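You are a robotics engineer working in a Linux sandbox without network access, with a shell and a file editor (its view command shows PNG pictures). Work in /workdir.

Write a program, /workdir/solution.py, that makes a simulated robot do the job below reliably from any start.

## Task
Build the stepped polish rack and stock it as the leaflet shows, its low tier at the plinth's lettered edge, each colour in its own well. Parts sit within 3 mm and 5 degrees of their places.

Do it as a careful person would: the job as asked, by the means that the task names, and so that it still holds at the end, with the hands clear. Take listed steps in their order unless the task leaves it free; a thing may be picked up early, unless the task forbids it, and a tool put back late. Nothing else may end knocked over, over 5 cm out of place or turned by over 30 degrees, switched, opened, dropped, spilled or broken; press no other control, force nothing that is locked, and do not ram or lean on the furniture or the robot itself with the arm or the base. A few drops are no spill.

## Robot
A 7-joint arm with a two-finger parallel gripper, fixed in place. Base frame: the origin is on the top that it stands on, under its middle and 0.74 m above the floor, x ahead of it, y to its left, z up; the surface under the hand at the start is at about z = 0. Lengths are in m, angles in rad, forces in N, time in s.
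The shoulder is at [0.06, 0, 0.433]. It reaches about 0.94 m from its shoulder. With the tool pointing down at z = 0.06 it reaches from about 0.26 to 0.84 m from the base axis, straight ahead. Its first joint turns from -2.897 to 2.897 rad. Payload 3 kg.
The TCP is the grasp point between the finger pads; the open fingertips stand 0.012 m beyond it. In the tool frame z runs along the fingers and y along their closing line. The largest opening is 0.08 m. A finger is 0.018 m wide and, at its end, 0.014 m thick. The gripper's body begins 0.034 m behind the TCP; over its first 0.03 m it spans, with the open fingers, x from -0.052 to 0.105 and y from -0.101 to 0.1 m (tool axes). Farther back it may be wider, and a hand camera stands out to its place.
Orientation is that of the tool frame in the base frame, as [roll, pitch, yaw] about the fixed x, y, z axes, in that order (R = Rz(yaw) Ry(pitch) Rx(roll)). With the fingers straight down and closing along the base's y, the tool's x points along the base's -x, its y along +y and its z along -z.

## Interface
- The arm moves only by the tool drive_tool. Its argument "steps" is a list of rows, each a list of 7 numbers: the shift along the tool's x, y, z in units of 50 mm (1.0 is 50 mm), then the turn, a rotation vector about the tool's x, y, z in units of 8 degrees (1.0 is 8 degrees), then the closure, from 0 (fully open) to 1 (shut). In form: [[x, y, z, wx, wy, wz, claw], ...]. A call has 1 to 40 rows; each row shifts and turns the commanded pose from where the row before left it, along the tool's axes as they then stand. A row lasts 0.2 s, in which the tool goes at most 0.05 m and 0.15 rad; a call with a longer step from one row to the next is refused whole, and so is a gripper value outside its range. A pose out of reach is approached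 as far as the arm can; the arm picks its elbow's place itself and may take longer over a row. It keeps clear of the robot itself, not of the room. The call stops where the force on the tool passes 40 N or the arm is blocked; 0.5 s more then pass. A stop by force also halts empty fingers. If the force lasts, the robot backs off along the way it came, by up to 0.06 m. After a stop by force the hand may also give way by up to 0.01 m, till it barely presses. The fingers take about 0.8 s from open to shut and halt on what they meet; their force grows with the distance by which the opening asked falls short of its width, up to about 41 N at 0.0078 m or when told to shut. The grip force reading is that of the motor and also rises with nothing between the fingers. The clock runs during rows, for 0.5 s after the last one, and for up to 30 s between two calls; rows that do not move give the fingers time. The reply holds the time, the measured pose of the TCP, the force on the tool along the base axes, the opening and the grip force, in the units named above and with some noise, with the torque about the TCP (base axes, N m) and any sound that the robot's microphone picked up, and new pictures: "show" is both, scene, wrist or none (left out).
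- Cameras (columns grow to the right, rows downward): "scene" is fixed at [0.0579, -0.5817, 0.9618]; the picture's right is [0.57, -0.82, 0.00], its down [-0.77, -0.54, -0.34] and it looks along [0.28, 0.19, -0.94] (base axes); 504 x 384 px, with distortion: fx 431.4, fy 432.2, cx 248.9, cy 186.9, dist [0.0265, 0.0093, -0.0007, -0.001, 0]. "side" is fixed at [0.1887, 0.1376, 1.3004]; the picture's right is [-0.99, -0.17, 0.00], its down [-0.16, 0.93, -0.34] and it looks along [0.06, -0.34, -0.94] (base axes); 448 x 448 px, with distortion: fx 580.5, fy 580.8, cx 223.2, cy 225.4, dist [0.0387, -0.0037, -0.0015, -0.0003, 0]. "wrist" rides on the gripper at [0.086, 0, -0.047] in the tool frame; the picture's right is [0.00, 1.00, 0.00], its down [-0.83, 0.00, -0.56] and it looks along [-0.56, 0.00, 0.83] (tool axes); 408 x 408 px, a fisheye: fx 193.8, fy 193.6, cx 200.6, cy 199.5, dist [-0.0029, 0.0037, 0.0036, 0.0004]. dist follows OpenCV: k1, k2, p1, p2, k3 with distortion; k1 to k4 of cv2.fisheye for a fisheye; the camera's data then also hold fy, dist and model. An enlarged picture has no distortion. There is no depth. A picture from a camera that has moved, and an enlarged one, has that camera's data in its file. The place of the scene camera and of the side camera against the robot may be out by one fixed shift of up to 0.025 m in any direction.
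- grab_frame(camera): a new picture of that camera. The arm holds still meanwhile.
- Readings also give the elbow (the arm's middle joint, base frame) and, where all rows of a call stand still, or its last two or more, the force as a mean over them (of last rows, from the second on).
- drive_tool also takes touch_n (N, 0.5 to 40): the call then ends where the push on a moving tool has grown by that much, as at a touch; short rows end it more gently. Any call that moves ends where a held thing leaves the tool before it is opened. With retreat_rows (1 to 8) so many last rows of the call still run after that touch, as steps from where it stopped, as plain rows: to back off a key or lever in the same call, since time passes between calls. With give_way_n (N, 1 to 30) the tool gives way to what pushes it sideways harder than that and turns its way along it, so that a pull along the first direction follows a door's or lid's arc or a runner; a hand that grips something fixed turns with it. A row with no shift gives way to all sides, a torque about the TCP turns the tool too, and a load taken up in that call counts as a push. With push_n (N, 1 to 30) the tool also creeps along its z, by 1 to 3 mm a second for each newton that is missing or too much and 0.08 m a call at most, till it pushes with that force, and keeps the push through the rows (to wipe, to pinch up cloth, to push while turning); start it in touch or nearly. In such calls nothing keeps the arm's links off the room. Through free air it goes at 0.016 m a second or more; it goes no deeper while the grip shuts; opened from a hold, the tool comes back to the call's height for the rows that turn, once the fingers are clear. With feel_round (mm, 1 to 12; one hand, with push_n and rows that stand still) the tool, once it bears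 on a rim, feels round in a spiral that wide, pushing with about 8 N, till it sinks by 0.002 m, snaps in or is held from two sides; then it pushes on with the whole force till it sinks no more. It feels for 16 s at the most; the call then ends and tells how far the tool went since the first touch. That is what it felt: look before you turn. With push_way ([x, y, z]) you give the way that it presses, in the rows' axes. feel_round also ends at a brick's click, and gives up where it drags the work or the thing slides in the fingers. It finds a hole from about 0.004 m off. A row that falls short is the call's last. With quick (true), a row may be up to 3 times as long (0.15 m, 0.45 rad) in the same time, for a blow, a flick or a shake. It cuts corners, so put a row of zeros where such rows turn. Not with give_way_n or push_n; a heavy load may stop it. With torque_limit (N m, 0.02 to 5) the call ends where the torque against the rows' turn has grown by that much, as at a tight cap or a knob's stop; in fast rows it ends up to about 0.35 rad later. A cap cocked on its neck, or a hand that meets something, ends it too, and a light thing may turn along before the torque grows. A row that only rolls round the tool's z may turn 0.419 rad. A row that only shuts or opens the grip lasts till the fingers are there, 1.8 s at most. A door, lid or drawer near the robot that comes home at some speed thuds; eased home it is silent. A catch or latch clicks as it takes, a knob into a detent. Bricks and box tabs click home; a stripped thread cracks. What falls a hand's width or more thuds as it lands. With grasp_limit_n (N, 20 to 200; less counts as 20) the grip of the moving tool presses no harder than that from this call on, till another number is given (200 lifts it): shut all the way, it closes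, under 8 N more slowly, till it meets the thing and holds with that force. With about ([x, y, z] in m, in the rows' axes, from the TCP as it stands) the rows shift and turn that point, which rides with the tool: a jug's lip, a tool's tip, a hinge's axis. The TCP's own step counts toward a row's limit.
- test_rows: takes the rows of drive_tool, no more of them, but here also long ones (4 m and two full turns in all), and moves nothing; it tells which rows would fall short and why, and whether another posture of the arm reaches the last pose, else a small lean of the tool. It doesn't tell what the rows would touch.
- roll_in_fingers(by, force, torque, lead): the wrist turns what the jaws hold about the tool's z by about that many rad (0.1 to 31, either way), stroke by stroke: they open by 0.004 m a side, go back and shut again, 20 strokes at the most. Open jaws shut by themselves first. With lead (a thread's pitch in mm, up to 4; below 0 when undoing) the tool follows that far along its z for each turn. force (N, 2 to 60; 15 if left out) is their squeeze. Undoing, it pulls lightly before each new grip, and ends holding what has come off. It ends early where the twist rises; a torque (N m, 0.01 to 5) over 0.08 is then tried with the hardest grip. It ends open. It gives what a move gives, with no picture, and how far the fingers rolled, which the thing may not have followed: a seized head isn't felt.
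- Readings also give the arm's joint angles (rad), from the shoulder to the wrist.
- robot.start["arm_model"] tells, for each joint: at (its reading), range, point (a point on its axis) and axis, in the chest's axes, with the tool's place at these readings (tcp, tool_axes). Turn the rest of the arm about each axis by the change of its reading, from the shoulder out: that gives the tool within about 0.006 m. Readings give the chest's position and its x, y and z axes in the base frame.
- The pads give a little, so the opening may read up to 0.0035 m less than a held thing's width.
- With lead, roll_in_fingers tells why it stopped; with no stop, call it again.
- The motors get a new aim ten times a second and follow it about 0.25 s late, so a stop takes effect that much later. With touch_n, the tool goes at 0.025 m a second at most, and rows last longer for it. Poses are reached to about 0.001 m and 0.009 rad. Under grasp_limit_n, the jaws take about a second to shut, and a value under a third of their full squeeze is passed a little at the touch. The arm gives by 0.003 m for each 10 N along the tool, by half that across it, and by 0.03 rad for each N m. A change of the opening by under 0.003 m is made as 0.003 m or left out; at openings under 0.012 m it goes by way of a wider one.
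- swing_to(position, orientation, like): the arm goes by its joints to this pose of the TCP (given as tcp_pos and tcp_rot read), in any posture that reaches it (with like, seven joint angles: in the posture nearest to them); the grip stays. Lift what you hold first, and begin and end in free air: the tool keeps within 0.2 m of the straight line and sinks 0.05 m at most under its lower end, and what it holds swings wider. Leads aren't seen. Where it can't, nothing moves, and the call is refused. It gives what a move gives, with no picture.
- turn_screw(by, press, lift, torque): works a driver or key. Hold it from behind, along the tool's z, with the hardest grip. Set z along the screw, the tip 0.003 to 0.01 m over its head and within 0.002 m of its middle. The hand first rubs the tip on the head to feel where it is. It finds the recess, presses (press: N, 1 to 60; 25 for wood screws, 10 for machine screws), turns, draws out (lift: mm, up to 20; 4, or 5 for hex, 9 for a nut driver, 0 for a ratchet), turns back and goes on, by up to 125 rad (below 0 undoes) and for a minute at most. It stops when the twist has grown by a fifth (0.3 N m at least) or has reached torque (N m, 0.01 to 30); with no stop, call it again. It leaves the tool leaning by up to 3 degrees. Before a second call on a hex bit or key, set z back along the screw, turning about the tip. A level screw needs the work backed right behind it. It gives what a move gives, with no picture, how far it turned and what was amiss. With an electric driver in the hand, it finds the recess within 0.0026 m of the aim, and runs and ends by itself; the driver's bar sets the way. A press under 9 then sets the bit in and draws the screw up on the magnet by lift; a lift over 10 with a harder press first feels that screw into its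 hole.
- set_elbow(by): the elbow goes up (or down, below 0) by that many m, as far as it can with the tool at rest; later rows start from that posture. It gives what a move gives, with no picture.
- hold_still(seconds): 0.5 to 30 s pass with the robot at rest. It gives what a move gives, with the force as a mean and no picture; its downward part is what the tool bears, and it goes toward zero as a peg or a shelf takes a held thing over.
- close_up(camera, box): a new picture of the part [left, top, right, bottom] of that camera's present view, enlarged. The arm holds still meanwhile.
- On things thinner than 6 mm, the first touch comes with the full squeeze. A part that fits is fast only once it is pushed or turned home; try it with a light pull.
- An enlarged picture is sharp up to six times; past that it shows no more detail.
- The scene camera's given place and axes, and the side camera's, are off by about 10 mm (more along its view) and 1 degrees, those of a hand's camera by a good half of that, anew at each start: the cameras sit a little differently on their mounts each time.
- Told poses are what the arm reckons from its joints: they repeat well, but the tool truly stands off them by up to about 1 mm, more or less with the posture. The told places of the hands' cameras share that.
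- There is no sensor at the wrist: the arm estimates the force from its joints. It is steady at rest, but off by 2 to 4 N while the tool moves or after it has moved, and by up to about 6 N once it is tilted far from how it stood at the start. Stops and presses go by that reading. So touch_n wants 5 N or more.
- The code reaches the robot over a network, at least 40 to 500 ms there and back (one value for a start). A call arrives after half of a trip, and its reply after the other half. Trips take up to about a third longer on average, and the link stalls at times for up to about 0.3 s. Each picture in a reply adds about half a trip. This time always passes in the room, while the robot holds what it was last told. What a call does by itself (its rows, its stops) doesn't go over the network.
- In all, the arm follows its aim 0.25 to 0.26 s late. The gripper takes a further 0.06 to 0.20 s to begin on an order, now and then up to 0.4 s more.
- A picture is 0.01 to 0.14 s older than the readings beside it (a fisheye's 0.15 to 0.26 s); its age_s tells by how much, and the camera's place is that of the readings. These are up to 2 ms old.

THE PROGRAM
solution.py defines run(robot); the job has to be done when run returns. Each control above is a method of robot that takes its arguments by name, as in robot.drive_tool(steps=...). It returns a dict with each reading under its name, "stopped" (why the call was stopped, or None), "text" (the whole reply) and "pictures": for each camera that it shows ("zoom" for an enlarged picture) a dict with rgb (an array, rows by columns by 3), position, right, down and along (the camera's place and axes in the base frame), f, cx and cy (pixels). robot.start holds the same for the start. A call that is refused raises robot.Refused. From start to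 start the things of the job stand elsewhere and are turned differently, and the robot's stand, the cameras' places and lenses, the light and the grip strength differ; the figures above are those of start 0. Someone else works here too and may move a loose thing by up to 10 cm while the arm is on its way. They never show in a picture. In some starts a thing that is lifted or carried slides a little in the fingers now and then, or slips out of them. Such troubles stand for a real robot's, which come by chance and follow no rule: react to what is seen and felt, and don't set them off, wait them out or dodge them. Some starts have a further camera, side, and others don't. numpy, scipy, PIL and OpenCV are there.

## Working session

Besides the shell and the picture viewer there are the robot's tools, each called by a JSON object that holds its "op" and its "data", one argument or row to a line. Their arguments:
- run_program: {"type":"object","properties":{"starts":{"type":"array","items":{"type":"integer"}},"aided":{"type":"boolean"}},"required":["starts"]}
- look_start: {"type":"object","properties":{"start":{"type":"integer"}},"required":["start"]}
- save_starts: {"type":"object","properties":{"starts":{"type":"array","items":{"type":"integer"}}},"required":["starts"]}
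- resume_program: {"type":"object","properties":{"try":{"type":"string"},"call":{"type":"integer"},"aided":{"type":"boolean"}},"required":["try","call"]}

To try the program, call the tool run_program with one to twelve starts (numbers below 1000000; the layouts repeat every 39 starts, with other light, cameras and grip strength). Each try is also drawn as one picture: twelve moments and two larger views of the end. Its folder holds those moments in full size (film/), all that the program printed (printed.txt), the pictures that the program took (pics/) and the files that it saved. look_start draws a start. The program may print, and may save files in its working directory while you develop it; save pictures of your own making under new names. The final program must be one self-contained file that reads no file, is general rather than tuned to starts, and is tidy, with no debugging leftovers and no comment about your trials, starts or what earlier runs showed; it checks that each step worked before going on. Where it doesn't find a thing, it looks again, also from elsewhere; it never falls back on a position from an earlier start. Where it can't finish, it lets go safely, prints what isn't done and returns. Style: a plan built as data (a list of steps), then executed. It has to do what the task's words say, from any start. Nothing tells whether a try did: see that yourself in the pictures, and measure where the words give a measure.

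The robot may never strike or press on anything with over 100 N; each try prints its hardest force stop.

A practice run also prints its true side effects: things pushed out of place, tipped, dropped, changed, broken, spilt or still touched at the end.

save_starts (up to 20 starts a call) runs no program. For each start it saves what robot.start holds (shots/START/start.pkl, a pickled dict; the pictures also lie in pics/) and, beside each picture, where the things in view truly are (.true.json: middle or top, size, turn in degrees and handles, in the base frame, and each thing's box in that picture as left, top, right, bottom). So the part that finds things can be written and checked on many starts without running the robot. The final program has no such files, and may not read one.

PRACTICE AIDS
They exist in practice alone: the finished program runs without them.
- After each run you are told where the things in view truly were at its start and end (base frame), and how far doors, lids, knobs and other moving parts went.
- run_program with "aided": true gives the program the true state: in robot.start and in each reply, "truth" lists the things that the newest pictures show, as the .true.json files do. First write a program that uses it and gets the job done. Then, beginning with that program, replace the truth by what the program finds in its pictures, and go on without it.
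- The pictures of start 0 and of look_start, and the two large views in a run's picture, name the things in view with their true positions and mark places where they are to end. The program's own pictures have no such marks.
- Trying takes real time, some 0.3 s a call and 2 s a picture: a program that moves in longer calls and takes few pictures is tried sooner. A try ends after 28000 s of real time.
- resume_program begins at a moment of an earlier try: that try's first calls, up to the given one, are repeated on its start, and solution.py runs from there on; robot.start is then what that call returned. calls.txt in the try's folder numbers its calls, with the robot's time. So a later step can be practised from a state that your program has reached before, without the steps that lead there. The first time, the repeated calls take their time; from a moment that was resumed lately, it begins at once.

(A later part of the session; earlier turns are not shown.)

```bash
pkill -f t11.py; cd /workdir; ls; ls src dev; wc -l src/*; cat src/a_geometry.py src/b_shapes.py
```

```text
dev
pics
runs
shots
solution.py
src
start0
view
dev:
__pycache__
build.py
cal.pkl
calls.py
devsol.py
dims.py
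dims2.py
ed.py
lab.py
lg.sh
mont.py
res.py
show.py
st.py
t1.py
t10.py
t11.py
t12.py
t13.py
t14.py
t15.py
t16.py
t17.py
t18.py
t19.py
t2.py
t20.py
t21.py
t22.py
t23.py
t24.py
t25.py
t26.py
t27.py
t27b.py
t28.py
t29.py
t3.py
t30.py
t31.py
t32.py
t33.py
t34.py
t35.py
t36.py
t37.py
t4.py
t5.py
t6.py
t7.py
t8.py
t9.py
util.py
wrap.py
x0.py

src:
a_geometry.py
b_shapes.py
c_vision.py
d_finding.py
e_arm.py
f_control.py
g_plan.py
h_bench.py
i_routes.py
j_scout.py
k_job.py
    82 src/a_geometry.py
   235 src/b_shapes.py
   253 src/c_vision.py
   128 src/d_finding.py
   240 src/e_arm.py
    99 src/f_control.py
   131 src/g_plan.py
   229 src/h_bench.py
   193 src/i_routes.py
   222 src/j_scout.py
   246 src/k_job.py
  2058 total
import itertools
import math
from dataclasses import dataclass, field, replace

import cv2
import numpy as np
from scipy import ndimage
from scipy.spatial.transform import Rotation

MM = 0.001
DEG = math.pi / 180
EX, EY, EZ = np.eye(3)


# ---------------------------------------------------------------- rigid poses

def shift(x=0.0, y=0.0, z=0.0):
    pose = np.eye(4)
    pose[:3, 3] = x, y, z
    return pose


def turn(rotvec):
    pose = np.eye(4)
    pose[:3, :3] = cv2.Rodrigues(np.asarray(rotvec, float))[0]
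    return pose


def level(x, y, z, yaw):
    return shift(x, y, z) @ turn(EZ * yaw)


def inverse(pose):
    out = np.eye(4)
    out[:3, :3] = pose[:3, :3].T
    out[:3, 3] = -pose[:3, :3].T @ pose[:3, 3]
    return out


def carry(pose, points):
    return np.asarray(points, float) @ pose[:3, :3].T + pose[:3, 3]


def nudge(six):
    """The small motion made of a shift and a rotation vector."""
    return shift(*six[:3]) @ turn(six[3:])


def offset(pose, other):
    """Shift and rotation vector that lead from pose to other, in the axes of pose."""
    step = inverse(pose) @ other
    return np.r_[step[:3, 3], Rotation.from_matrix(step[:3, :3]).as_rotvec()]


def gap(pose, other):
    six = offset(pose, other)
    return np.linalg.norm(six[:3]), np.linalg.norm(six[3:])


def yaw_of(pose):
    return math.atan2(pose[1, 0], pose[0, 0])


def unit(vectors):
    return vectors / (np.linalg.norm(vectors, axis=-1, keepdims=True) + 1e-12)


def dot(a, b):
    return np.sum(a * b, axis=-1)


def heading(angle):
    return np.array([math.cos(angle), math.sin(angle), 0.0])


def wrap(angle):
    return (angle + math.pi) % (2 * math.pi) - math.pi


def box(x, y, z):
    """A box given by its three ranges, as its low and its high corner."""
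    return np.sort(np.array([x, y, z], float).T, axis=0)


# ---------------------------------------------------------------- the parts

class Shape:
    """A thing in its own axes: boxes that enclose it, boxes that block the view, the edges it is known by, the ways
    it usually rests, those it may lie flat after a fall, those it may lean on other things, its holder, and the
    form of it that is fitted from close by."""

    def __init__(self, name, solids, screens=None):
        self.name = name
        self.solids = solids
        self.screens = solids if screens is None else screens
        self.samples = np.zeros((0, 17))
        self.patches = []
        self.rests, self.falls, self.leans, self.holder, self.close = [np.eye(4)], [], [], None, self
        self.corners = np.array([corner for solid in solids for corner in itertools.product(*solid.T)])
        self.middle = (self.corners.min(0) + self.corners.max(0)) / 2

    def underside(self, pose):
        return carry(pose, self.corners)[:, 2].min()

    def lowered(self, pose, floor=0.0):
        """The pose moved up or down till the shape just touches a floor."""
        return shift(z=floor - self.underside(pose)) @ pose

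    def include(self, other, place):
        """Takes in the edges of another shape that stands at a place."""
        self.samples = np.vstack([self.samples, other.samples + np.r_[place, np.zeros(14)]])

    def patch(self, points, tone, weight):
        """Points that show this tone, or with a weight below zero, that lie beside the thing and don't."""
        self.patches += [(np.array(point, float), tone, weight / len(points)) for point in points]

    def _add(self, points, tangents, outward=0.0, bright=0.0, radius=0.0, weight=1.0, flank=0.0, tinted=0.0, arc=0.0):
        rows = np.zeros((len(points), 17))
        rows[:, 0:3], rows[:, 3:6], rows[:, 6:9], rows[:, 9:12] = points, tangents, outward, bright
        rows[:, 12:16], rows[:, 16] = (radius, weight, flank, tinted), arc
        self.samples = np.vstack([self.samples, rows])

    def line(self, start, end, spacing=2.5 * MM, **kind):
        start, end = np.array(start, float), np.array(end, float)
        count = max(2, round(np.linalg.norm(end - start) / spacing))
        shares = (np.arange(count)[:, None] + 0.5) / count
        self._add(start + shares * (end - start), unit(end - start), **kind)

    def rectangle(self, x, y, z, brighter=0.0, spacing=2.5 * MM, weight=1.0):
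        """A level rectangle that is brighter inside (1), outside (-1) or either (0)."""
        for side, sign in ((0, 1), (1, -1)):
            self.line((x[0], y[side], z), (x[1], y[side], z), spacing, bright=EY * sign * brighter, weight=weight)
            self.line((x[side], y[0], z), (x[side], y[1], z), spacing, bright=EX * sign * brighter, weight=weight)

    def ring(self, centre, radius, count, brighter=0.0, outer=False, **kind):
        """A level circle; of an outer one, only the half towards the eye shows."""
        spokes = circle(1, 0, count)
        self._add(np.array(centre) + radius * spokes, np.cross(EZ, spokes), outer * spokes, -brighter * spokes, **kind)

    def knob(self, centre, direction, radius, count, limit, **kind):
        """The outline of something round that points in a direction; it counts unless the sight runs more than limit that way."""
        self._add([centre] * count, 0.0, direction, radius=radius, flank=limit, arc=np.linspace(-0.7, 0.7, count), **kind)

    def tube(self, start, end, radius, spacing=2.5 * MM, **kind):
        """The two outlines of a cylinder."""
        for flank in (1.0, -1.0):
            self.line(start, end, spacing, radius=radius, flank=flank, **kind)

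    def bevel(self, start, end, face, other, radius, **kind):
        """An eased edge between two faces with these normals."""
        corner = np.array(face, float) + other
        self.line(start - radius * corner, end - radius * corner, outward=unit(corner), radius=radius, **kind)

    def edges(self, eye):
        """Points, tangents, brighter sides, weights and tint flags of the edges as seen from eye."""
        rows = self.samples
        centres, tangents, outward = rows[:, 0:3], rows[:, 3:6], rows[:, 6:9]
        radius, weight, flank, arc = rows[:, 12:13], rows[:, 13], rows[:, 14:15], rows[:, 16:17]
        sight, knob = unit(centres - eye), ~tangents.any(1, keepdims=True)
        crown = unit(np.cross(sight, outward))
        tangents = np.where(knob, crown * np.cos(arc) + np.cross(sight, crown) * np.sin(arc), tangents)
        sideways = unit(np.cross(tangents, sight))
        facing = dot(sideways, outward)[:, None]
        crease = (flank == 0) & (radius > 0) & (np.abs(facing) < math.sqrt(0.5))
        normal = np.where(crease, outward, sideways * np.where(knob | (flank == 0), np.sign(facing), flank))
        away = dot(sight, outward)[:, None]
        weight = weight * np.where(crease, 0.15, np.where(knob, (away > -0.2) & (away < flank), (radius > 0) | (away <= 0)))[:, 0]
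        return centres + radius * normal, tangents, rows[:, 9:12], weight, rows[:, 15] > 0


# The kit's measures. Each part has its origin in the middle of its foot, x along the rack and y towards its back.
PLINTH_X, PLINTH_Y, PLINTH_TOP = 106 * MM, 86 * MM, 19 * MM
SIDE_X, SLOT_X, SLOT_Y, SLOT_DEPTH = 85 * MM, 5.5 * MM, 75.5 * MM, 12 * MM
SIDE_HALF, STEP_RUN, STEP_TOPS = 5 * MM, 50 * MM, (34 * MM, 69 * MM, 104 * MM)
PIN_RADIUS, PIN_HEIGHT = 3 * MM, 12 * MM
TIER_X, TIER_Y, TIER_TOP = 100 * MM, 23.5 * MM, 15 * MM
LEG_X, LEG_Y, LEG_DEPTH = 70 * MM, -16 * MM, 11.5 * MM
WELL_X, WELL_Y, WELL_RADIUS, WELL_DEPTH = 47 * MM, 4 * MM, 14.6 * MM, 11 * MM
BAR_HEIGHT, BAR_RADIUS, BEND = 34.5 * MM, 2.4 * MM, 5 * MM
BOTTLE_RADIUS, CAP_RADIUS, CAP_FOOT, CAP_TOP = 14 * MM, 7.5 * MM, 37 * MM, 68.3 * MM
TRAY_FLOOR = 8 * MM
LEAFLET_HALF, LEAFLET_LENGTH, LEAFLET_SLOPE = 0.21, 0.31, 60 * DEG
ROD_LEANS = [turn(EY * slope * DEG) @ turn(EX * roll * DEG) for slope in range(0, 55, 9) for roll in range(0, 360, 30)]


def slab(x, y, z):
    return box((-x, x), (-y, y), z)


def circle(radius, z, count):
    return np.array([radius * heading(2 * math.pi * k / count) + z * EZ for k in range(count)])


def plinth_shape():
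    shape = Shape("plinth", [slab(PLINTH_X, PLINTH_Y, (0, PLINTH_TOP))])
    shape.rectangle((-PLINTH_X, PLINTH_X), (-PLINTH_Y, PLINTH_Y), PLINTH_TOP, weight=0.5)
    for x in (-SIDE_X, SIDE_X):
        shape.rectangle((x - SLOT_X, x + SLOT_X), (-SLOT_Y, SLOT_Y), PLINTH_TOP, brighter=-1)
    return shape


def pin_foot(step):
    return np.array([0, (step - 1) * STEP_RUN, STEP_TOPS[step]])


def side_shape():
    back, eased = 1.5 * STEP_RUN, 0.7 * MM
    boards = [box((-SIDE_HALF, SIDE_HALF), ((k - 1.5) * STEP_RUN, back), (0, top)) for k, top in enumerate(STEP_TOPS)]
    pins = [slab(PIN_RADIUS, PIN_RADIUS, (0, PIN_HEIGHT)) + pin_foot(k) for k in range(3)]
    shape = Shape("side", boards + pins, boards)
    corners = [(-back, 0.012, -EY)]
    for k, top in enumerate(STEP_TOPS):
        corners += [((k - 1.5) * STEP_RUN, top, EZ), ((k - 0.5) * STEP_RUN, top, -EY if k < 2 else EY)]
        shape.tube(pin_foot(k) + EZ * MM, pin_foot(k) + EZ * 10 * MM, PIN_RADIUS, spacing=1.5 * MM, tinted=1)
        nose = np.array([0, (k - 1.5) * STEP_RUN, top])
        shape.bevel(nose - 4 * MM * EX, nose + 4 * MM * EX, EZ, -EY, eased, spacing=1.5 * MM)
    corners.append((back, 0.004, EY))
    for (y0, z0, face), (y1, z1, _) in zip(corners, corners[1:]):
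        for sign in (1, -1):
            start, end = np.array([[sign * SIDE_HALF, y0, z0], [sign * SIDE_HALF, y1, z1]])
            trim = 2 * MM * unit(end - start)
            shape.bevel(start + trim, end - trim, sign * EX, face, eased)
    for sign in (1, -1):
        start, end = np.array([[sign * SIDE_HALF, y, 0] for y in (0.002 - back, back - 0.002)])
        shape.bevel(start, end, sign * EX, -EZ, eased, spacing=4 * MM, weight=0.6)
    crest = np.array([0, back, STEP_TOPS[2]])
    shape.bevel(crest - 4 * MM * EX, crest + 4 * MM * EX, EZ, EY, eased, spacing=1.5 * MM)
    shape.patch([pin_foot(k) + y * EY for k in range(3) for y in (-0.017, 0.017)], "wood", 0.4)
    shape.patch([(0, y, 0.01) for y in (-0.068, -0.05, 0.05, 0.068)], "wood", 0.3)
    shape.patch([(x, y, 0.01) for x in (-0.014, 0.014) for y in (-0.085, -0.06, 0.085)], "wood", -0.4)
    shape.falls = [shape.lowered(turn(EY * angle * DEG)) for angle in (90, -90)]
    shape.leans = [turn(EX * slope * DEG) @ turn(EY * sign * roll * DEG) for slope in range(-36, 37, 12)
                   for sign in (1, -1) for roll in (0, 18, 36, 52, 66, 78, 90, 102, 114) if roll or sign > 0]
    shape.holder = Shape("jaws", [slab(0.01, 0.05, (0, 0.015))])
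    return shape


def tier_shape():
    shape = Shape("tier", [slab(TIER_X, TIER_Y, (0, TIER_TOP))])
    shape.rectangle((-TIER_X, TIER_X), (-TIER_Y, TIER_Y), TIER_TOP, brighter=1)
    for sign in (1, -1):
        shape.ring((sign * SIDE_X, 0, TIER_TOP), 3.5 * MM, 16, brighter=-1)
        shape.ring((sign * LEG_X, LEG_Y, TIER_TOP), 2.9 * MM, 16, brighter=-1)
    for x in (-WELL_X, 0, WELL_X):
        shape.ring((x, WELL_Y, TIER_TOP), WELL_RADIUS, 32, brighter=-1)
    shape.rectangle((-TIER_X, TIER_X), (-TIER_Y, TIER_Y), 0, spacing=4 * MM, weight=0.3)
    for x in (-SIDE_X, SIDE_X):
        shape.ring((x, 0, 0), 3.5 * MM, 16, brighter=-1, weight=0.3)
    shape.falls = [shape.lowered(turn(EX * angle * DEG)) for angle in (180, 90, -90)]
    shape.leans = ROD_LEANS
    return shape


def rail_shape(tubes=1.0):
    """Seen along its plane a rail is told by its ends alone, so from close by its tubes weigh little."""
    bar = slab(LEG_X + BAR_RADIUS, BAR_RADIUS, (BAR_HEIGHT - BAR_RADIUS, BAR_HEIGHT + BAR_RADIUS))
    legs = [slab(BAR_RADIUS, BAR_RADIUS, (0, BAR_HEIGHT)) + x * EX for x in (-LEG_X, LEG_X)]
    core = 0.9 * BAR_RADIUS
    cores = [slab(LEG_X - BEND, core, (BAR_HEIGHT - core, BAR_HEIGHT + core))]
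    cores += [slab(core, core, (3 * MM, BAR_HEIGHT - BEND)) + x * EX for x in (-LEG_X, LEG_X)]
    shape = Shape("rail", [bar] + legs, cores)
    shape.tube((7 * MM - LEG_X, 0, BAR_HEIGHT), (LEG_X - 7 * MM, 0, BAR_HEIGHT), BAR_RADIUS, tinted=1, weight=tubes)
    for x in (-LEG_X, LEG_X):
        shape.tube((x, 0, 12 * MM), (x, 0, 28 * MM), BAR_RADIUS, spacing=1.5 * MM, tinted=1, weight=tubes)
        shape.tube((x, 0, 2 * MM), (x, 0, 12 * MM), BAR_RADIUS, spacing=1.5 * MM, tinted=1, weight=0.7 * tubes)
        shape.knob((x, 0, MM), -EZ, BAR_RADIUS, 8, 1.1, tinted=1)
        for angle in np.arange(5, 90, 20) * DEG:
            spoke = np.array([np.sign(x) * math.cos(angle), 0, math.sin(angle)])
            shape.knob((x - np.sign(x) * BEND, 0, BAR_HEIGHT - BEND) + BEND * spoke, spoke, BAR_RADIUS, 5, 0.2, tinted=1, weight=1.5)
    along = np.linspace(4 * MM - LEG_X, LEG_X - 4 * MM, 12)
    shape.patch([(x, 0, BAR_HEIGHT) for x in along], "brass", 1.0)
    shape.patch([(x, y, BAR_HEIGHT) for x in along[1::2] for y in (-0.009, 0.009)], "brass", -1.0)
    for reach, weight in ((-2 * MM, 0.2), (7 * MM, -0.2)):
        shape.patch([(sign * (LEG_X + reach), 0, BAR_HEIGHT) for sign in (1, -1)], "brass", weight)
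    shape.falls = [shape.lowered(turn(EX * 90 * DEG))]
    shape.leans = ROD_LEANS
    shape.holder = Shape("bushings", [slab(0.008, 0.008, (0, 0.011)) + x * EX for x in (-LEG_X, LEG_X)])
    return shape


def bottle_shape():
    def boxes(x, y, shoulder):
        return [slab(x * BOTTLE_RADIUS, y * BOTTLE_RADIUS, (0, shoulder)), slab(x * CAP_RADIUS, y * CAP_RADIUS, (CAP_FOOT, CAP_TOP))]

    cores = [core for x, y in ((0.72, 0.72), (0.94, 0.4), (0.4, 0.94)) for core in boxes(x, y, 0.032)]
    shape = Shape("bottle", boxes(0.95, 0.95, CAP_FOOT), cores)
    shape.tube((0, 0, 4 * MM), (0, 0, 30 * MM), BOTTLE_RADIUS + 0.1 * MM, spacing=1.5 * MM)
    shape.tube((0, 0, CAP_FOOT + 2 * MM), (0, 0, CAP_TOP - 2 * MM), CAP_RADIUS, spacing=1.5 * MM)
    shape.ring((0, 0, CAP_TOP), 6 * MM, 24)
    shape.ring((0, 0, CAP_FOOT), CAP_RADIUS, 32, outer=True)
    shape.ring((0, 0, 34.7 * MM), 12.5 * MM, 32, outer=True, weight=0.5)
    shape.ring((0, 0, 1.6 * MM), BOTTLE_RADIUS, 40, outer=True)
    shape.patch(np.vstack([circle(0.010, 0.01, 6), circle(0.010, 0.03, 6)]), "polish", 1.0)
    shape.patch(np.vstack([circle(0.022, 0.01, 8), circle(0.022, 0.03, 8)]), "polish", -1.0)
    shape.patch(np.vstack([circle(0.005, 0.05, 4), circle(0.005, 0.058, 4)]), "white", 0.25)
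    shape.corners = np.vstack([circle(BOTTLE_RADIUS, 0, 24), circle(BOTTLE_RADIUS, 0.031, 24), circle(CAP_RADIUS, CAP_TOP, 24)])
    shape.rests.append(shape.lowered(turn(EX * 90 * DEG)))
    shape.leans = [turn(EX * roll * DEG) for roll in range(0, 181, 18)]
    return shape


def leaflet_shape():
    half, length = LEAFLET_HALF, LEAFLET_LENGTH
    shape = Shape("leaflet", [box((-half, half), (0, length), (-0.01, 0))])
    shape.line((-half, 0, 0), (half, 0, 0), 4 * MM, bright=EY)
    for sign in (1, -1):
        shape.line((sign * half, 0, 0), (sign * half, 0.6 * length, 0), 6 * MM, bright=-sign * EX)
    across = np.linspace(0.008 - half, half - 0.008, 8)
    shape.patch([(x, y, 0) for x in across for y in (0.008, 0.12)], "white", 0.4)
    shape.patch([(x, -0.016, 0) for x in across] + [(x, 0.01, 0) for x in across[[0, -1]] * 1.12], "white", -0.4)
    shape.corners = shape.corners * (1, 1, 0)
    shape.rests = [turn(EX * LEAFLET_SLOPE)]
    return shape


PLINTH, SIDE, TIER, RAIL, BOTTLE = plinth_shape(), side_shape(), tier_shape(), rail_shape(), bottle_shape()
LEAFLET, RAIL.close = leaflet_shape(), rail_shape(0.1)
```

```bash
cd /workdir; cat src/e_arm.py src/f_control.py
```

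```text
# ---------------------------------------------------------------- the arm's geometry

SHOULDER = np.array([0.06, 0.0, 0.433])
UPPER_ARM = np.array([0.0825, 0.0, 0.316])
FOREARM = np.array([-0.0825, 0.0, 0.384])
WRIST_TO_TCP = np.array([-0.088, 0.0, 0.207])
JOINT_RANGE = np.array([[-2.862, 2.862], [-1.728, 1.728], [-2.862, 2.862], [0.105, 3.037],
                        [-2.862, 2.862], [-0.576, 3.124], [-3.648, 2.077]])
HEADROOM, HEADROOM_FROM = 0.68, 0.34

# Balls that cover the links: the joint they follow, their place from the shoulder, elbow or wrist, their radius.
LINK_BALLS = [(1, 0, 0.055, 0, 0.07), (1, 0, -0.055, 0, 0.07), (1, 0, 0, 0.1, 0.07), (2, 0, 0, 0.19, 0.065),
              (2, 0.04, 0.02, 0.26, 0.07), (3, 0, 0.05, 0, 0.065), (3, 0, -0.05, 0, 0.065), (3, -0.06, 0, 0.07, 0.07),
              (3, -0.0825, 0, 0.14, 0.06), (4, 0, 0.05, -0.17, 0.055), (4, 0, 0.08, -0.09, 0.045), (4, 0, 0.065, 0, 0.06),
              (5, 0, -0.01, 0, 0.056), (5, -0.088, 0, -0.03, 0.055), (5, -0.088, 0, 0.03, 0.052), (5, -0.088, 0, 0.075, 0.047),
              (6, -0.045, -0.045, 0.082, 0.034)]

# The robot keeps the balls of its wrist and of its hand out of those round its base.
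WRIST_BALLS = slice(9, None)
HAND_BALLS = np.array([[0, y, -0.084, 0.035] for y in (-0.076, 0, 0.076)] + [[0.09, 0, -0.055, 0.01]])
BASE_BALLS = np.array([[0.05, 0, 0.11, 0.107], [0.069, 0, 0.205, 0.088], [0.06, 0, 0.28, 0.066], [0.06, 0, 0.385, 0.105],
                       [0.06, 0, 0.433, 0.12], [-0.02, 0, 0.14, 0.1]])


def spin(axis, angles):
    """Rotation matrices about y (1) or z (2) for an array of angles."""
    a, b = (2, 0) if axis == 1 else (0, 1)
    out = np.zeros(np.shape(angles) + (3, 3))
    out[..., axis, axis] = 1
    out[..., a, a] = out[..., b, b] = np.cos(angles)
    out[..., b, a] = np.sin(angles)
    out[..., a, b] = -out[..., b, a]
    return out


def forward(joints):
    """For rows of joint angles: the tool's poses and the link balls (x, y, z, radius)."""
    joints = np.atleast_2d(joints)
    axes = list(itertools.accumulate((spin(2 - k % 2, joints[:, k]) for k in range(7)), np.matmul))
    elbow = SHOULDER + axes[2] @ UPPER_ARM
    wrist = elbow + axes[3] @ FOREARM
    origins = [SHOULDER] * 3 + [elbow, wrist, wrist, wrist + axes[5] @ (WRIST_TO_TCP * EX)]
    balls = np.zeros((len(joints), len(LINK_BALLS), 4))
    for k, (joint, *place, radius) in enumerate(LINK_BALLS):
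        balls[:, k, :3], balls[:, k, 3] = origins[joint] + axes[joint] @ place, radius
    poses = np.tile(np.eye(4), (len(joints), 1, 1))
    poses[:, :3, :3], poses[:, :3, 3] = axes[6], wrist + axes[5] @ WRIST_TO_TCP
    return poses, balls


def postures(pose):
    """All the joint angles, finely sampled, that put the tool at the pose."""
    q7 = np.arange(*JOINT_RANGE[6], 0.008)
    hand = pose[:3, :3] @ spin(2, -q7)
    span = pose[:3, 3] - hand @ WRIST_TO_TCP - SHOULDER
    upper, lower = np.linalg.norm(UPPER_ARM), np.linalg.norm(FOREARM)
    crook = math.atan2(UPPER_ARM[0], UPPER_ARM[2]) - math.atan2(FOREARM[0], FOREARM[2])
    found = []
    with np.errstate(invalid="ignore"):
        q4 = crook + np.arccos((dot(span, span) - upper ** 2 - lower ** 2) / (2 * upper * lower))
        in_forearm = spin(1, -q4) @ UPPER_ARM + FOREARM
        in_hand = np.einsum("nij,ni->nj", hand, span)
        opening = np.arccos(in_forearm[:, 2] / np.hypot(in_hand[:, 0], in_hand[:, 2]))
        for sign in (1, -1):
            q6 = wrap(sign * opening - np.arctan2(in_hand[:, 0], in_hand[:, 2]))
            rolled = np.einsum("nij,nj->ni", spin(1, q6), in_hand) * np.sign(in_forearm[:, :1])
            q5 = np.arctan2(-rolled[:, 1], rolled[:, 0])
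            arm = hand @ spin(1, -q6) @ spin(2, -q5) @ spin(1, -q4)
            for flip in (1, -1):
                found.append(np.c_[np.arctan2(flip * arm[:, 1, 2], flip * arm[:, 0, 2]), flip * np.arccos(arm[:, 2, 2]),
                                   np.arctan2(flip * arm[:, 2, 1], -flip * arm[:, 2, 0]), q4, q5, q6, q7])
    found = np.vstack(found)
    return found[((found > JOINT_RANGE[:, 0] + 0.02) & (found < JOINT_RANGE[:, 1] - 0.02)).all(1)]


def strain(joints):
    """How awkward postures are: twisted upper arm or forearm, joints near their stops."""
    room = np.minimum(joints - JOINT_RANGE[:, 0], JOINT_RANGE[:, 1] - joints)
    near_stops = np.maximum(0, 1 - room / np.array([0.4, 0.4, 0.4, 0.12, 0.4, 0.4, 0.3])) ** 2
    swivel = np.sin(joints[..., 1]) * np.sin(joints[..., 2])
    return 3 * near_stops.sum(-1) + 0.5 * joints[..., 2] ** 2 + 4 * swivel ** 2 + 0.15 * joints[..., 4] ** 2


def follow(joints, poses):
    """The postures that the arm passes through, from joints on, as its tool follows the poses; or None
    if it cannot, or only by whirling a joint."""
    passed = [joints]
    for pose in poses:
        length, angle = gap(forward(joints)[0][0], pose)
        for _ in range(10):
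            tools = forward(joints + 1e-5 * np.eye(8, 7, -1))[0]
            miss = offset(tools[0], pose)
            if np.abs(miss).max() < 0.001:
                break
            steps = inverse(tools[0]) @ tools[1:] * 1e5
            rates = np.c_[steps[:, :3, 3], steps[:, 2, 1], steps[:, 0, 2], steps[:, 1, 0]]
            for _ in range(2):
                wanted = joints + rates @ np.linalg.solve(rates.T @ rates + 1e-5 * np.eye(6), miss)
                rates[(wanted < JOINT_RANGE[:, 0]) | (wanted > JOINT_RANGE[:, 1])] = 0
            joints = np.clip(wanted, *JOINT_RANGE.T)
        else:
            return None
        if np.abs(joints - passed[-1]).max() > 0.02 + 11 * length + 3 * angle:
            return None
        passed.append(joints)
    return np.array(passed)


def between(start, end, length=0.03, angle=0.15):
    """Poses at even steps along the straight way from start (left out) to end."""
    six = offset(start, end)
    count = max(1, math.ceil(np.linalg.norm(six[:3]) / length), math.ceil(np.linalg.norm(six[3:]) / angle))
    return [start @ nudge(six * (k + 1) / count) for k in range(count)]


def aim(place, azimuth, pitch=0.0, roll=0.0):
    """The tool pointing down with its camera towards azimuth; pitch above zero lifts the camera's side."""
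    return level(*place, azimuth) @ turn(EX * math.pi) @ turn(EY * pitch) @ turn(EX * roll)


# ---------------------------------------------------------------- clearance

class Solids:
    """Boxes, each with its own pose."""

    def __init__(self, groups):
        frames = [pose @ shift(*b.mean(0)) for pose, boxes in groups for b in boxes]
        self.frames = np.array(frames).reshape(-1, 4, 4)
        self.halves = np.array([(b[1] - b[0]) / 2 for _, boxes in groups for b in boxes]).reshape(-1, 3)

    def underside(self, pose):
        frames = pose @ self.frames
        return (frames[:, 2, 3] - dot(np.abs(frames[:, 2, :3]), self.halves)).min()

    def gap_to_balls(self, balls):
        """For each row of balls, the least gap to any box."""
        local = np.einsum("mij,nkmi->nkmj", self.frames[:, :3, :3], balls[:, :, None, :3] - self.frames[:, :3, 3])
        beyond = np.abs(local) - self.halves
        gaps = np.linalg.norm(np.maximum(beyond, 0), axis=3) + np.minimum(beyond.max(3), 0)
        return (gaps - balls[:, :, None, 3]).min((1, 2), initial=1.0)

    def gap_to(self, others, pose, ample=0.05):
        """The least gap, by separating axes and at most ample, to other boxes carried by pose."""
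        theirs = pose @ others.frames
        apart = theirs[None, :, :3, 3] - self.frames[:, None, :3, 3]
        beyond = np.abs(np.einsum("mij,mni->mnj", self.frames[:, :3, :3], apart)) - self.halves[:, None]
        mine, other = np.nonzero(beyond.max(2) - np.linalg.norm(others.halves, axis=1) < ample)
        a, b = self.frames[mine, :3, :3].transpose(0, 2, 1), theirs[other, :3, :3].transpose(0, 2, 1)
        axes = unit(np.concatenate([a, b, np.cross(a[:, :, None], b[:, None]).reshape(-1, 9, 3)], 1))
        extent = (np.abs(axes @ a.transpose(0, 2, 1)) @ self.halves[mine, :, None]
                  + np.abs(axes @ b.transpose(0, 2, 1)) @ others.halves[other, :, None])[..., 0]
        gaps = np.where(dot(axes, axes) > 0.5, np.abs(dot(axes, apart[mine, other, None])) - extent, -1.0)
        return gaps.max(1).min(initial=ample)


PALM = [box((-0.022, 0.022), (-0.088, 0.088), (-0.064, -0.034)), box((-0.024, 0.024), (-0.096, 0.096), (-0.064, -0.0365)),
        box((-0.026, 0.026), (-0.102, 0.102), (-0.064, -0.041)), box((-0.033, 0.033), (-0.104, 0.104), (-0.1, -0.058)), box((-0.053, 0), (-0.02, 0.02), (-0.1, -0.043)),
        box((0.072, 0.096), (-0.014, 0.014), (-0.06, -0.04)), box((0.08, 0.106), (-0.014, 0.014), (-0.075, -0.054)),
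        box((0.02, 0.09), (-0.009, 0.009), (-0.11, -0.06))]
STAND = [box((-0.2, 0.148), (-0.132, 0.217), (0.068, 0.101)), box((-0.13, 0.1), (-0.11, 0.15), (0, 0.07)),
         box((-0.195, -0.105), (0.115, 0.205), (0.1, 1.5))]
BALK_SIZE = np.array([0.012, 0.012, 0.02, 0.12, 0.12, 0.4])
COMPASS = circle(1, 0, 24)[:, :2]


def fingers(opening):
    return [box((-half, half), (sign * opening / 2, sign * (opening / 2 + thick)), along) for sign in (1, -1)
            for half, thick, along in ((0.008, 0.0142, (-0.006, 0.011)), (0.01, 0.02, (-0.018, -0.006)), (0.011, 0.027, (-0.034, -0.018)))]


def hand(opening, *loads):
    """The hand's solids in the tool's axes, with those of loads: pairs of a pose in these axes and boxes."""
    return Solids([(np.eye(4), PALM + fingers(opening)), *loads])


def fingertips(opening):
    return np.array(list(itertools.product((-0.009, 0.009), (-opening / 2 - 0.014, opening / 2 + 0.014), [0.012])))


PALM_CORNERS = Shape("palm", PALM).corners


class Room:
    """What the arm must keep clear of: things, its stand, the top, all that lies far from the known ground,
    and whatever hangs overhead along the wall behind the leaflet. Balks are tool poses that did not work out."""

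    def __init__(self, bodies, ground, balks):
        self.balks = balks
        self.things = Solids([(np.eye(4), STAND)] + [(b.pose, b.shape.solids) for b in bodies])
        self.bounds = np.maximum((np.array(ground)[:, :2] @ COMPASS.T).max(0) + 0.21, COMPASS @ SHOULDER[:2] + 0.25)
        self.eaves = COMPASS, COMPASS @ SHOULDER[:2] + HEADROOM_FROM
        for leaflet in (b for b in bodies if b.shape is LEAFLET):
            back = unit(leaflet.pose[:2, 1])[None]
            self.eaves = back, back @ leaflet.pose[:2, 3] - 0.1

    def hand_gap(self, solids, pose):
        corners = carry(pose, PALM_CORNERS)
        return min(self.things.gap_to(solids, pose), corners[:, 2].min() - TRAY_FLOOR,
                   (self.bounds - corners[:, :2] @ COMPASS.T).min())

    def arm_gaps(self, joints):
        """For rows of joint angles, the least gap of the links to anything."""
        poses, balls = forward(joints)
        centres, radii = balls[..., :3], balls[..., 3]
        overhead = np.maximum(HEADROOM - centres[..., 2], (self.eaves[1] - centres[..., :2] @ self.eaves[0].T).min(2)) - radii
        around = (self.bounds - centres[..., :2] @ COMPASS.T).min(2) - radii
        outer = np.hstack([balls[:, WRIST_BALLS], np.tile(HAND_BALLS, (len(poses), 1, 1))])
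        outer[:, -len(HAND_BALLS):, :3] = HAND_BALLS[:, :3] @ poses[:, :3, :3].transpose(0, 2, 1) + poses[:, None, :3, 3]
        to_base = np.linalg.norm(outer[:, :, None, :3] - BASE_BALLS[:, :3], axis=3) - outer[..., 3:] - BASE_BALLS[:, 3]
        return np.minimum.reduce([self.things.gap_to_balls(balls), to_base.min((1, 2)),
                                  np.minimum.reduce([overhead, around, centres[..., 2] - radii - TRAY_FLOOR]).min(1)])

    def gap_along(self, joints, solids):
        return min(self.arm_gaps(joints).min(), *(self.hand_gap(solids, pose) for pose in forward(joints)[0]))

    def posture(self, route, near=None):
        """The cost of the best posture from which the tool can follow a route, and the joints at the route's end."""
        def effort(joints):
            return strain(joints) + (0 if near is None else 0.08 * np.abs(joints - near).sum(-1))

        balked = 4 * sum(any(np.abs(offset(pose, balk) / BALK_SIZE).max() < 1 for pose in route) for balk in self.balks)
        options = postures(route[0])
        options = options[np.argsort(effort(options))][:360:6]
        best = math.inf, None
        if len(options):
            costs = effort(options) + crowding(self.arm_gaps(options))
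            poses = [pose for start, end in zip(route, route[1:]) for pose in between(start, end)]
            for index in np.argsort(costs)[:3]:
                passed = follow(options[index], poses) if costs[index] < best[0] - 0.5 else None
                cost = math.inf if passed is None else effort(passed).max() + crowding(self.arm_gaps(passed).min())
                if cost < best[0]:
                    best = float(cost), passed[-1]
        return best[0] + balked, best[1]


def crowding(gap, ample=0.02):
    """The cost of passing something with this gap."""
    return np.where(gap < MM, math.inf, 4 * np.maximum(0, 1 - gap / ample) ** 3)


# ---------------------------------------------------------------- commanding the robot

WIDEST = 0.08


class Trouble(Exception):
    """Something did not go as planned; the step that met it is tried again."""
    weight = 1


class Absence(Trouble):
    """A thing was not found in a thorough search."""
    weight = 3


class Hindrance(Trouble):
    """The arm did not get to where it was sent."""


class Arm:
    """The robot's controls in terms of poses, with its latest readings."""

    def __init__(self, robot):
        self.robot = robot
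        self.mount = Body(None, np.eye(4))
        self.claw = 0.0
        self.holding = None
        self._note(robot.start, None)

    def _note(self, reply, goal):
        self.pose = shift(*reply["tcp_pos"])
        self.pose[:3, :3] = Rotation.from_euler("xyz", reply["tcp_rot"]).as_matrix()
        self.joints = np.array(reply["joint angles"], float)
        self.opening = float(reply["gripper_width"])
        self.stopped = reply["stopped"]
        self.goal = self.pose if goal is None or self.stopped else goal
        if self.holding is not None and (self.opening < self.holding / 3 or "left the tool" in (self.stopped or "")):
            self.holding = None
            raise Trouble("the part slipped out of the fingers")
        return not self.stopped

    def swing(self, joints, pose=None, splits=2):
        """Goes by the joints to a posture: in halves if the robot finds no way there, and at last by rows."""
        pose = forward(joints)[0][0] if pose is None else pose
        angles = Rotation.from_matrix(pose[:3, :3]).as_euler("xyz")
        try:
            reply = self.robot.swing_to(position=pose[:3, 3].tolist(), orientation=angles.tolist(), like=joints.tolist())
        except self.robot.Refused:
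            if splits:
                self.swing((self.joints + joints) / 2, None, splits - 1)
                self.swing(joints, pose, splits - 1)
            else:
                self.move(*forward(np.linspace(self.joints, joints, 8)[1:-1])[0], pose)
        else:
            if not self._note(reply, pose):
                raise Hindrance(f"the arm was held up ({self.stopped})")

    def drive(self, *route, stride=0.025, **options):
        """Moves straight from pose to pose; tells whether the tool got through without a stop."""
        poses = [self.goal]
        for pose in route:
            if max(gap(poses[-1], pose)) > 0.02 * MM:
                poses += between(poses[-1], pose, stride, 4 * stride)
        rows = [offset(a, b) / np.repeat([0.05, 8 * DEG], 3) for a, b in zip(poses, poses[1:])]
        for first in range(0, len(rows), 40):
            steps = [row.tolist() + [self.claw] for row in rows[first:first + 40]]
            if not self._note(self.robot.drive_tool(steps=steps, **options), poses[first + len(steps)]):
                return False
        return True

    def move(self, *route, **options):
        """Like drive, where a stop means trouble."""
        if not self.drive(*route, **options):
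            raise Hindrance(f"the hand was held up ({self.stopped})")

    def set_fingers(self, opening):
        claw, self.holding = float(np.clip(1 - opening / WIDEST, 0, 1)), None
        if claw != self.claw:
            self.claw = claw
            self._note(self.robot.drive_tool(steps=[[0.0] * 6 + [claw]]), self.goal)

    def look(self, points=(), field=0.07):
        """A whole picture, then enlarged ones that cover the points with fields about that wide."""
        self._note(self.robot.hold_still(seconds=0.5), self.goal)
        whole = View(self.robot.grab_frame(camera="wrist")["pictures"]["wrist"], self.opening, self.mount)
        return [whole] + self.zoom(whole, points, field)

    def zoom(self, whole, points, field=0.07):
        views = []
        for point in points:
            pixel = whole.pixels(point)
            if whole.framed(pixel, 10) and not any(view.framed(view.pixels(point), 70) for view in views):
                half = np.clip(whole.focal[0] * field / 2 / np.linalg.norm(point - whole.pose[:3, 3]), 30, 75)
                centre = np.clip(pixel, half, whole.size - half)
                reply = self.robot.close_up(camera="wrist", box=[int(v) for v in np.r_[centre - half, centre + half]])
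                views.append(View(reply["pictures"]["zoom"], self.opening, self.mount))
        return views
```

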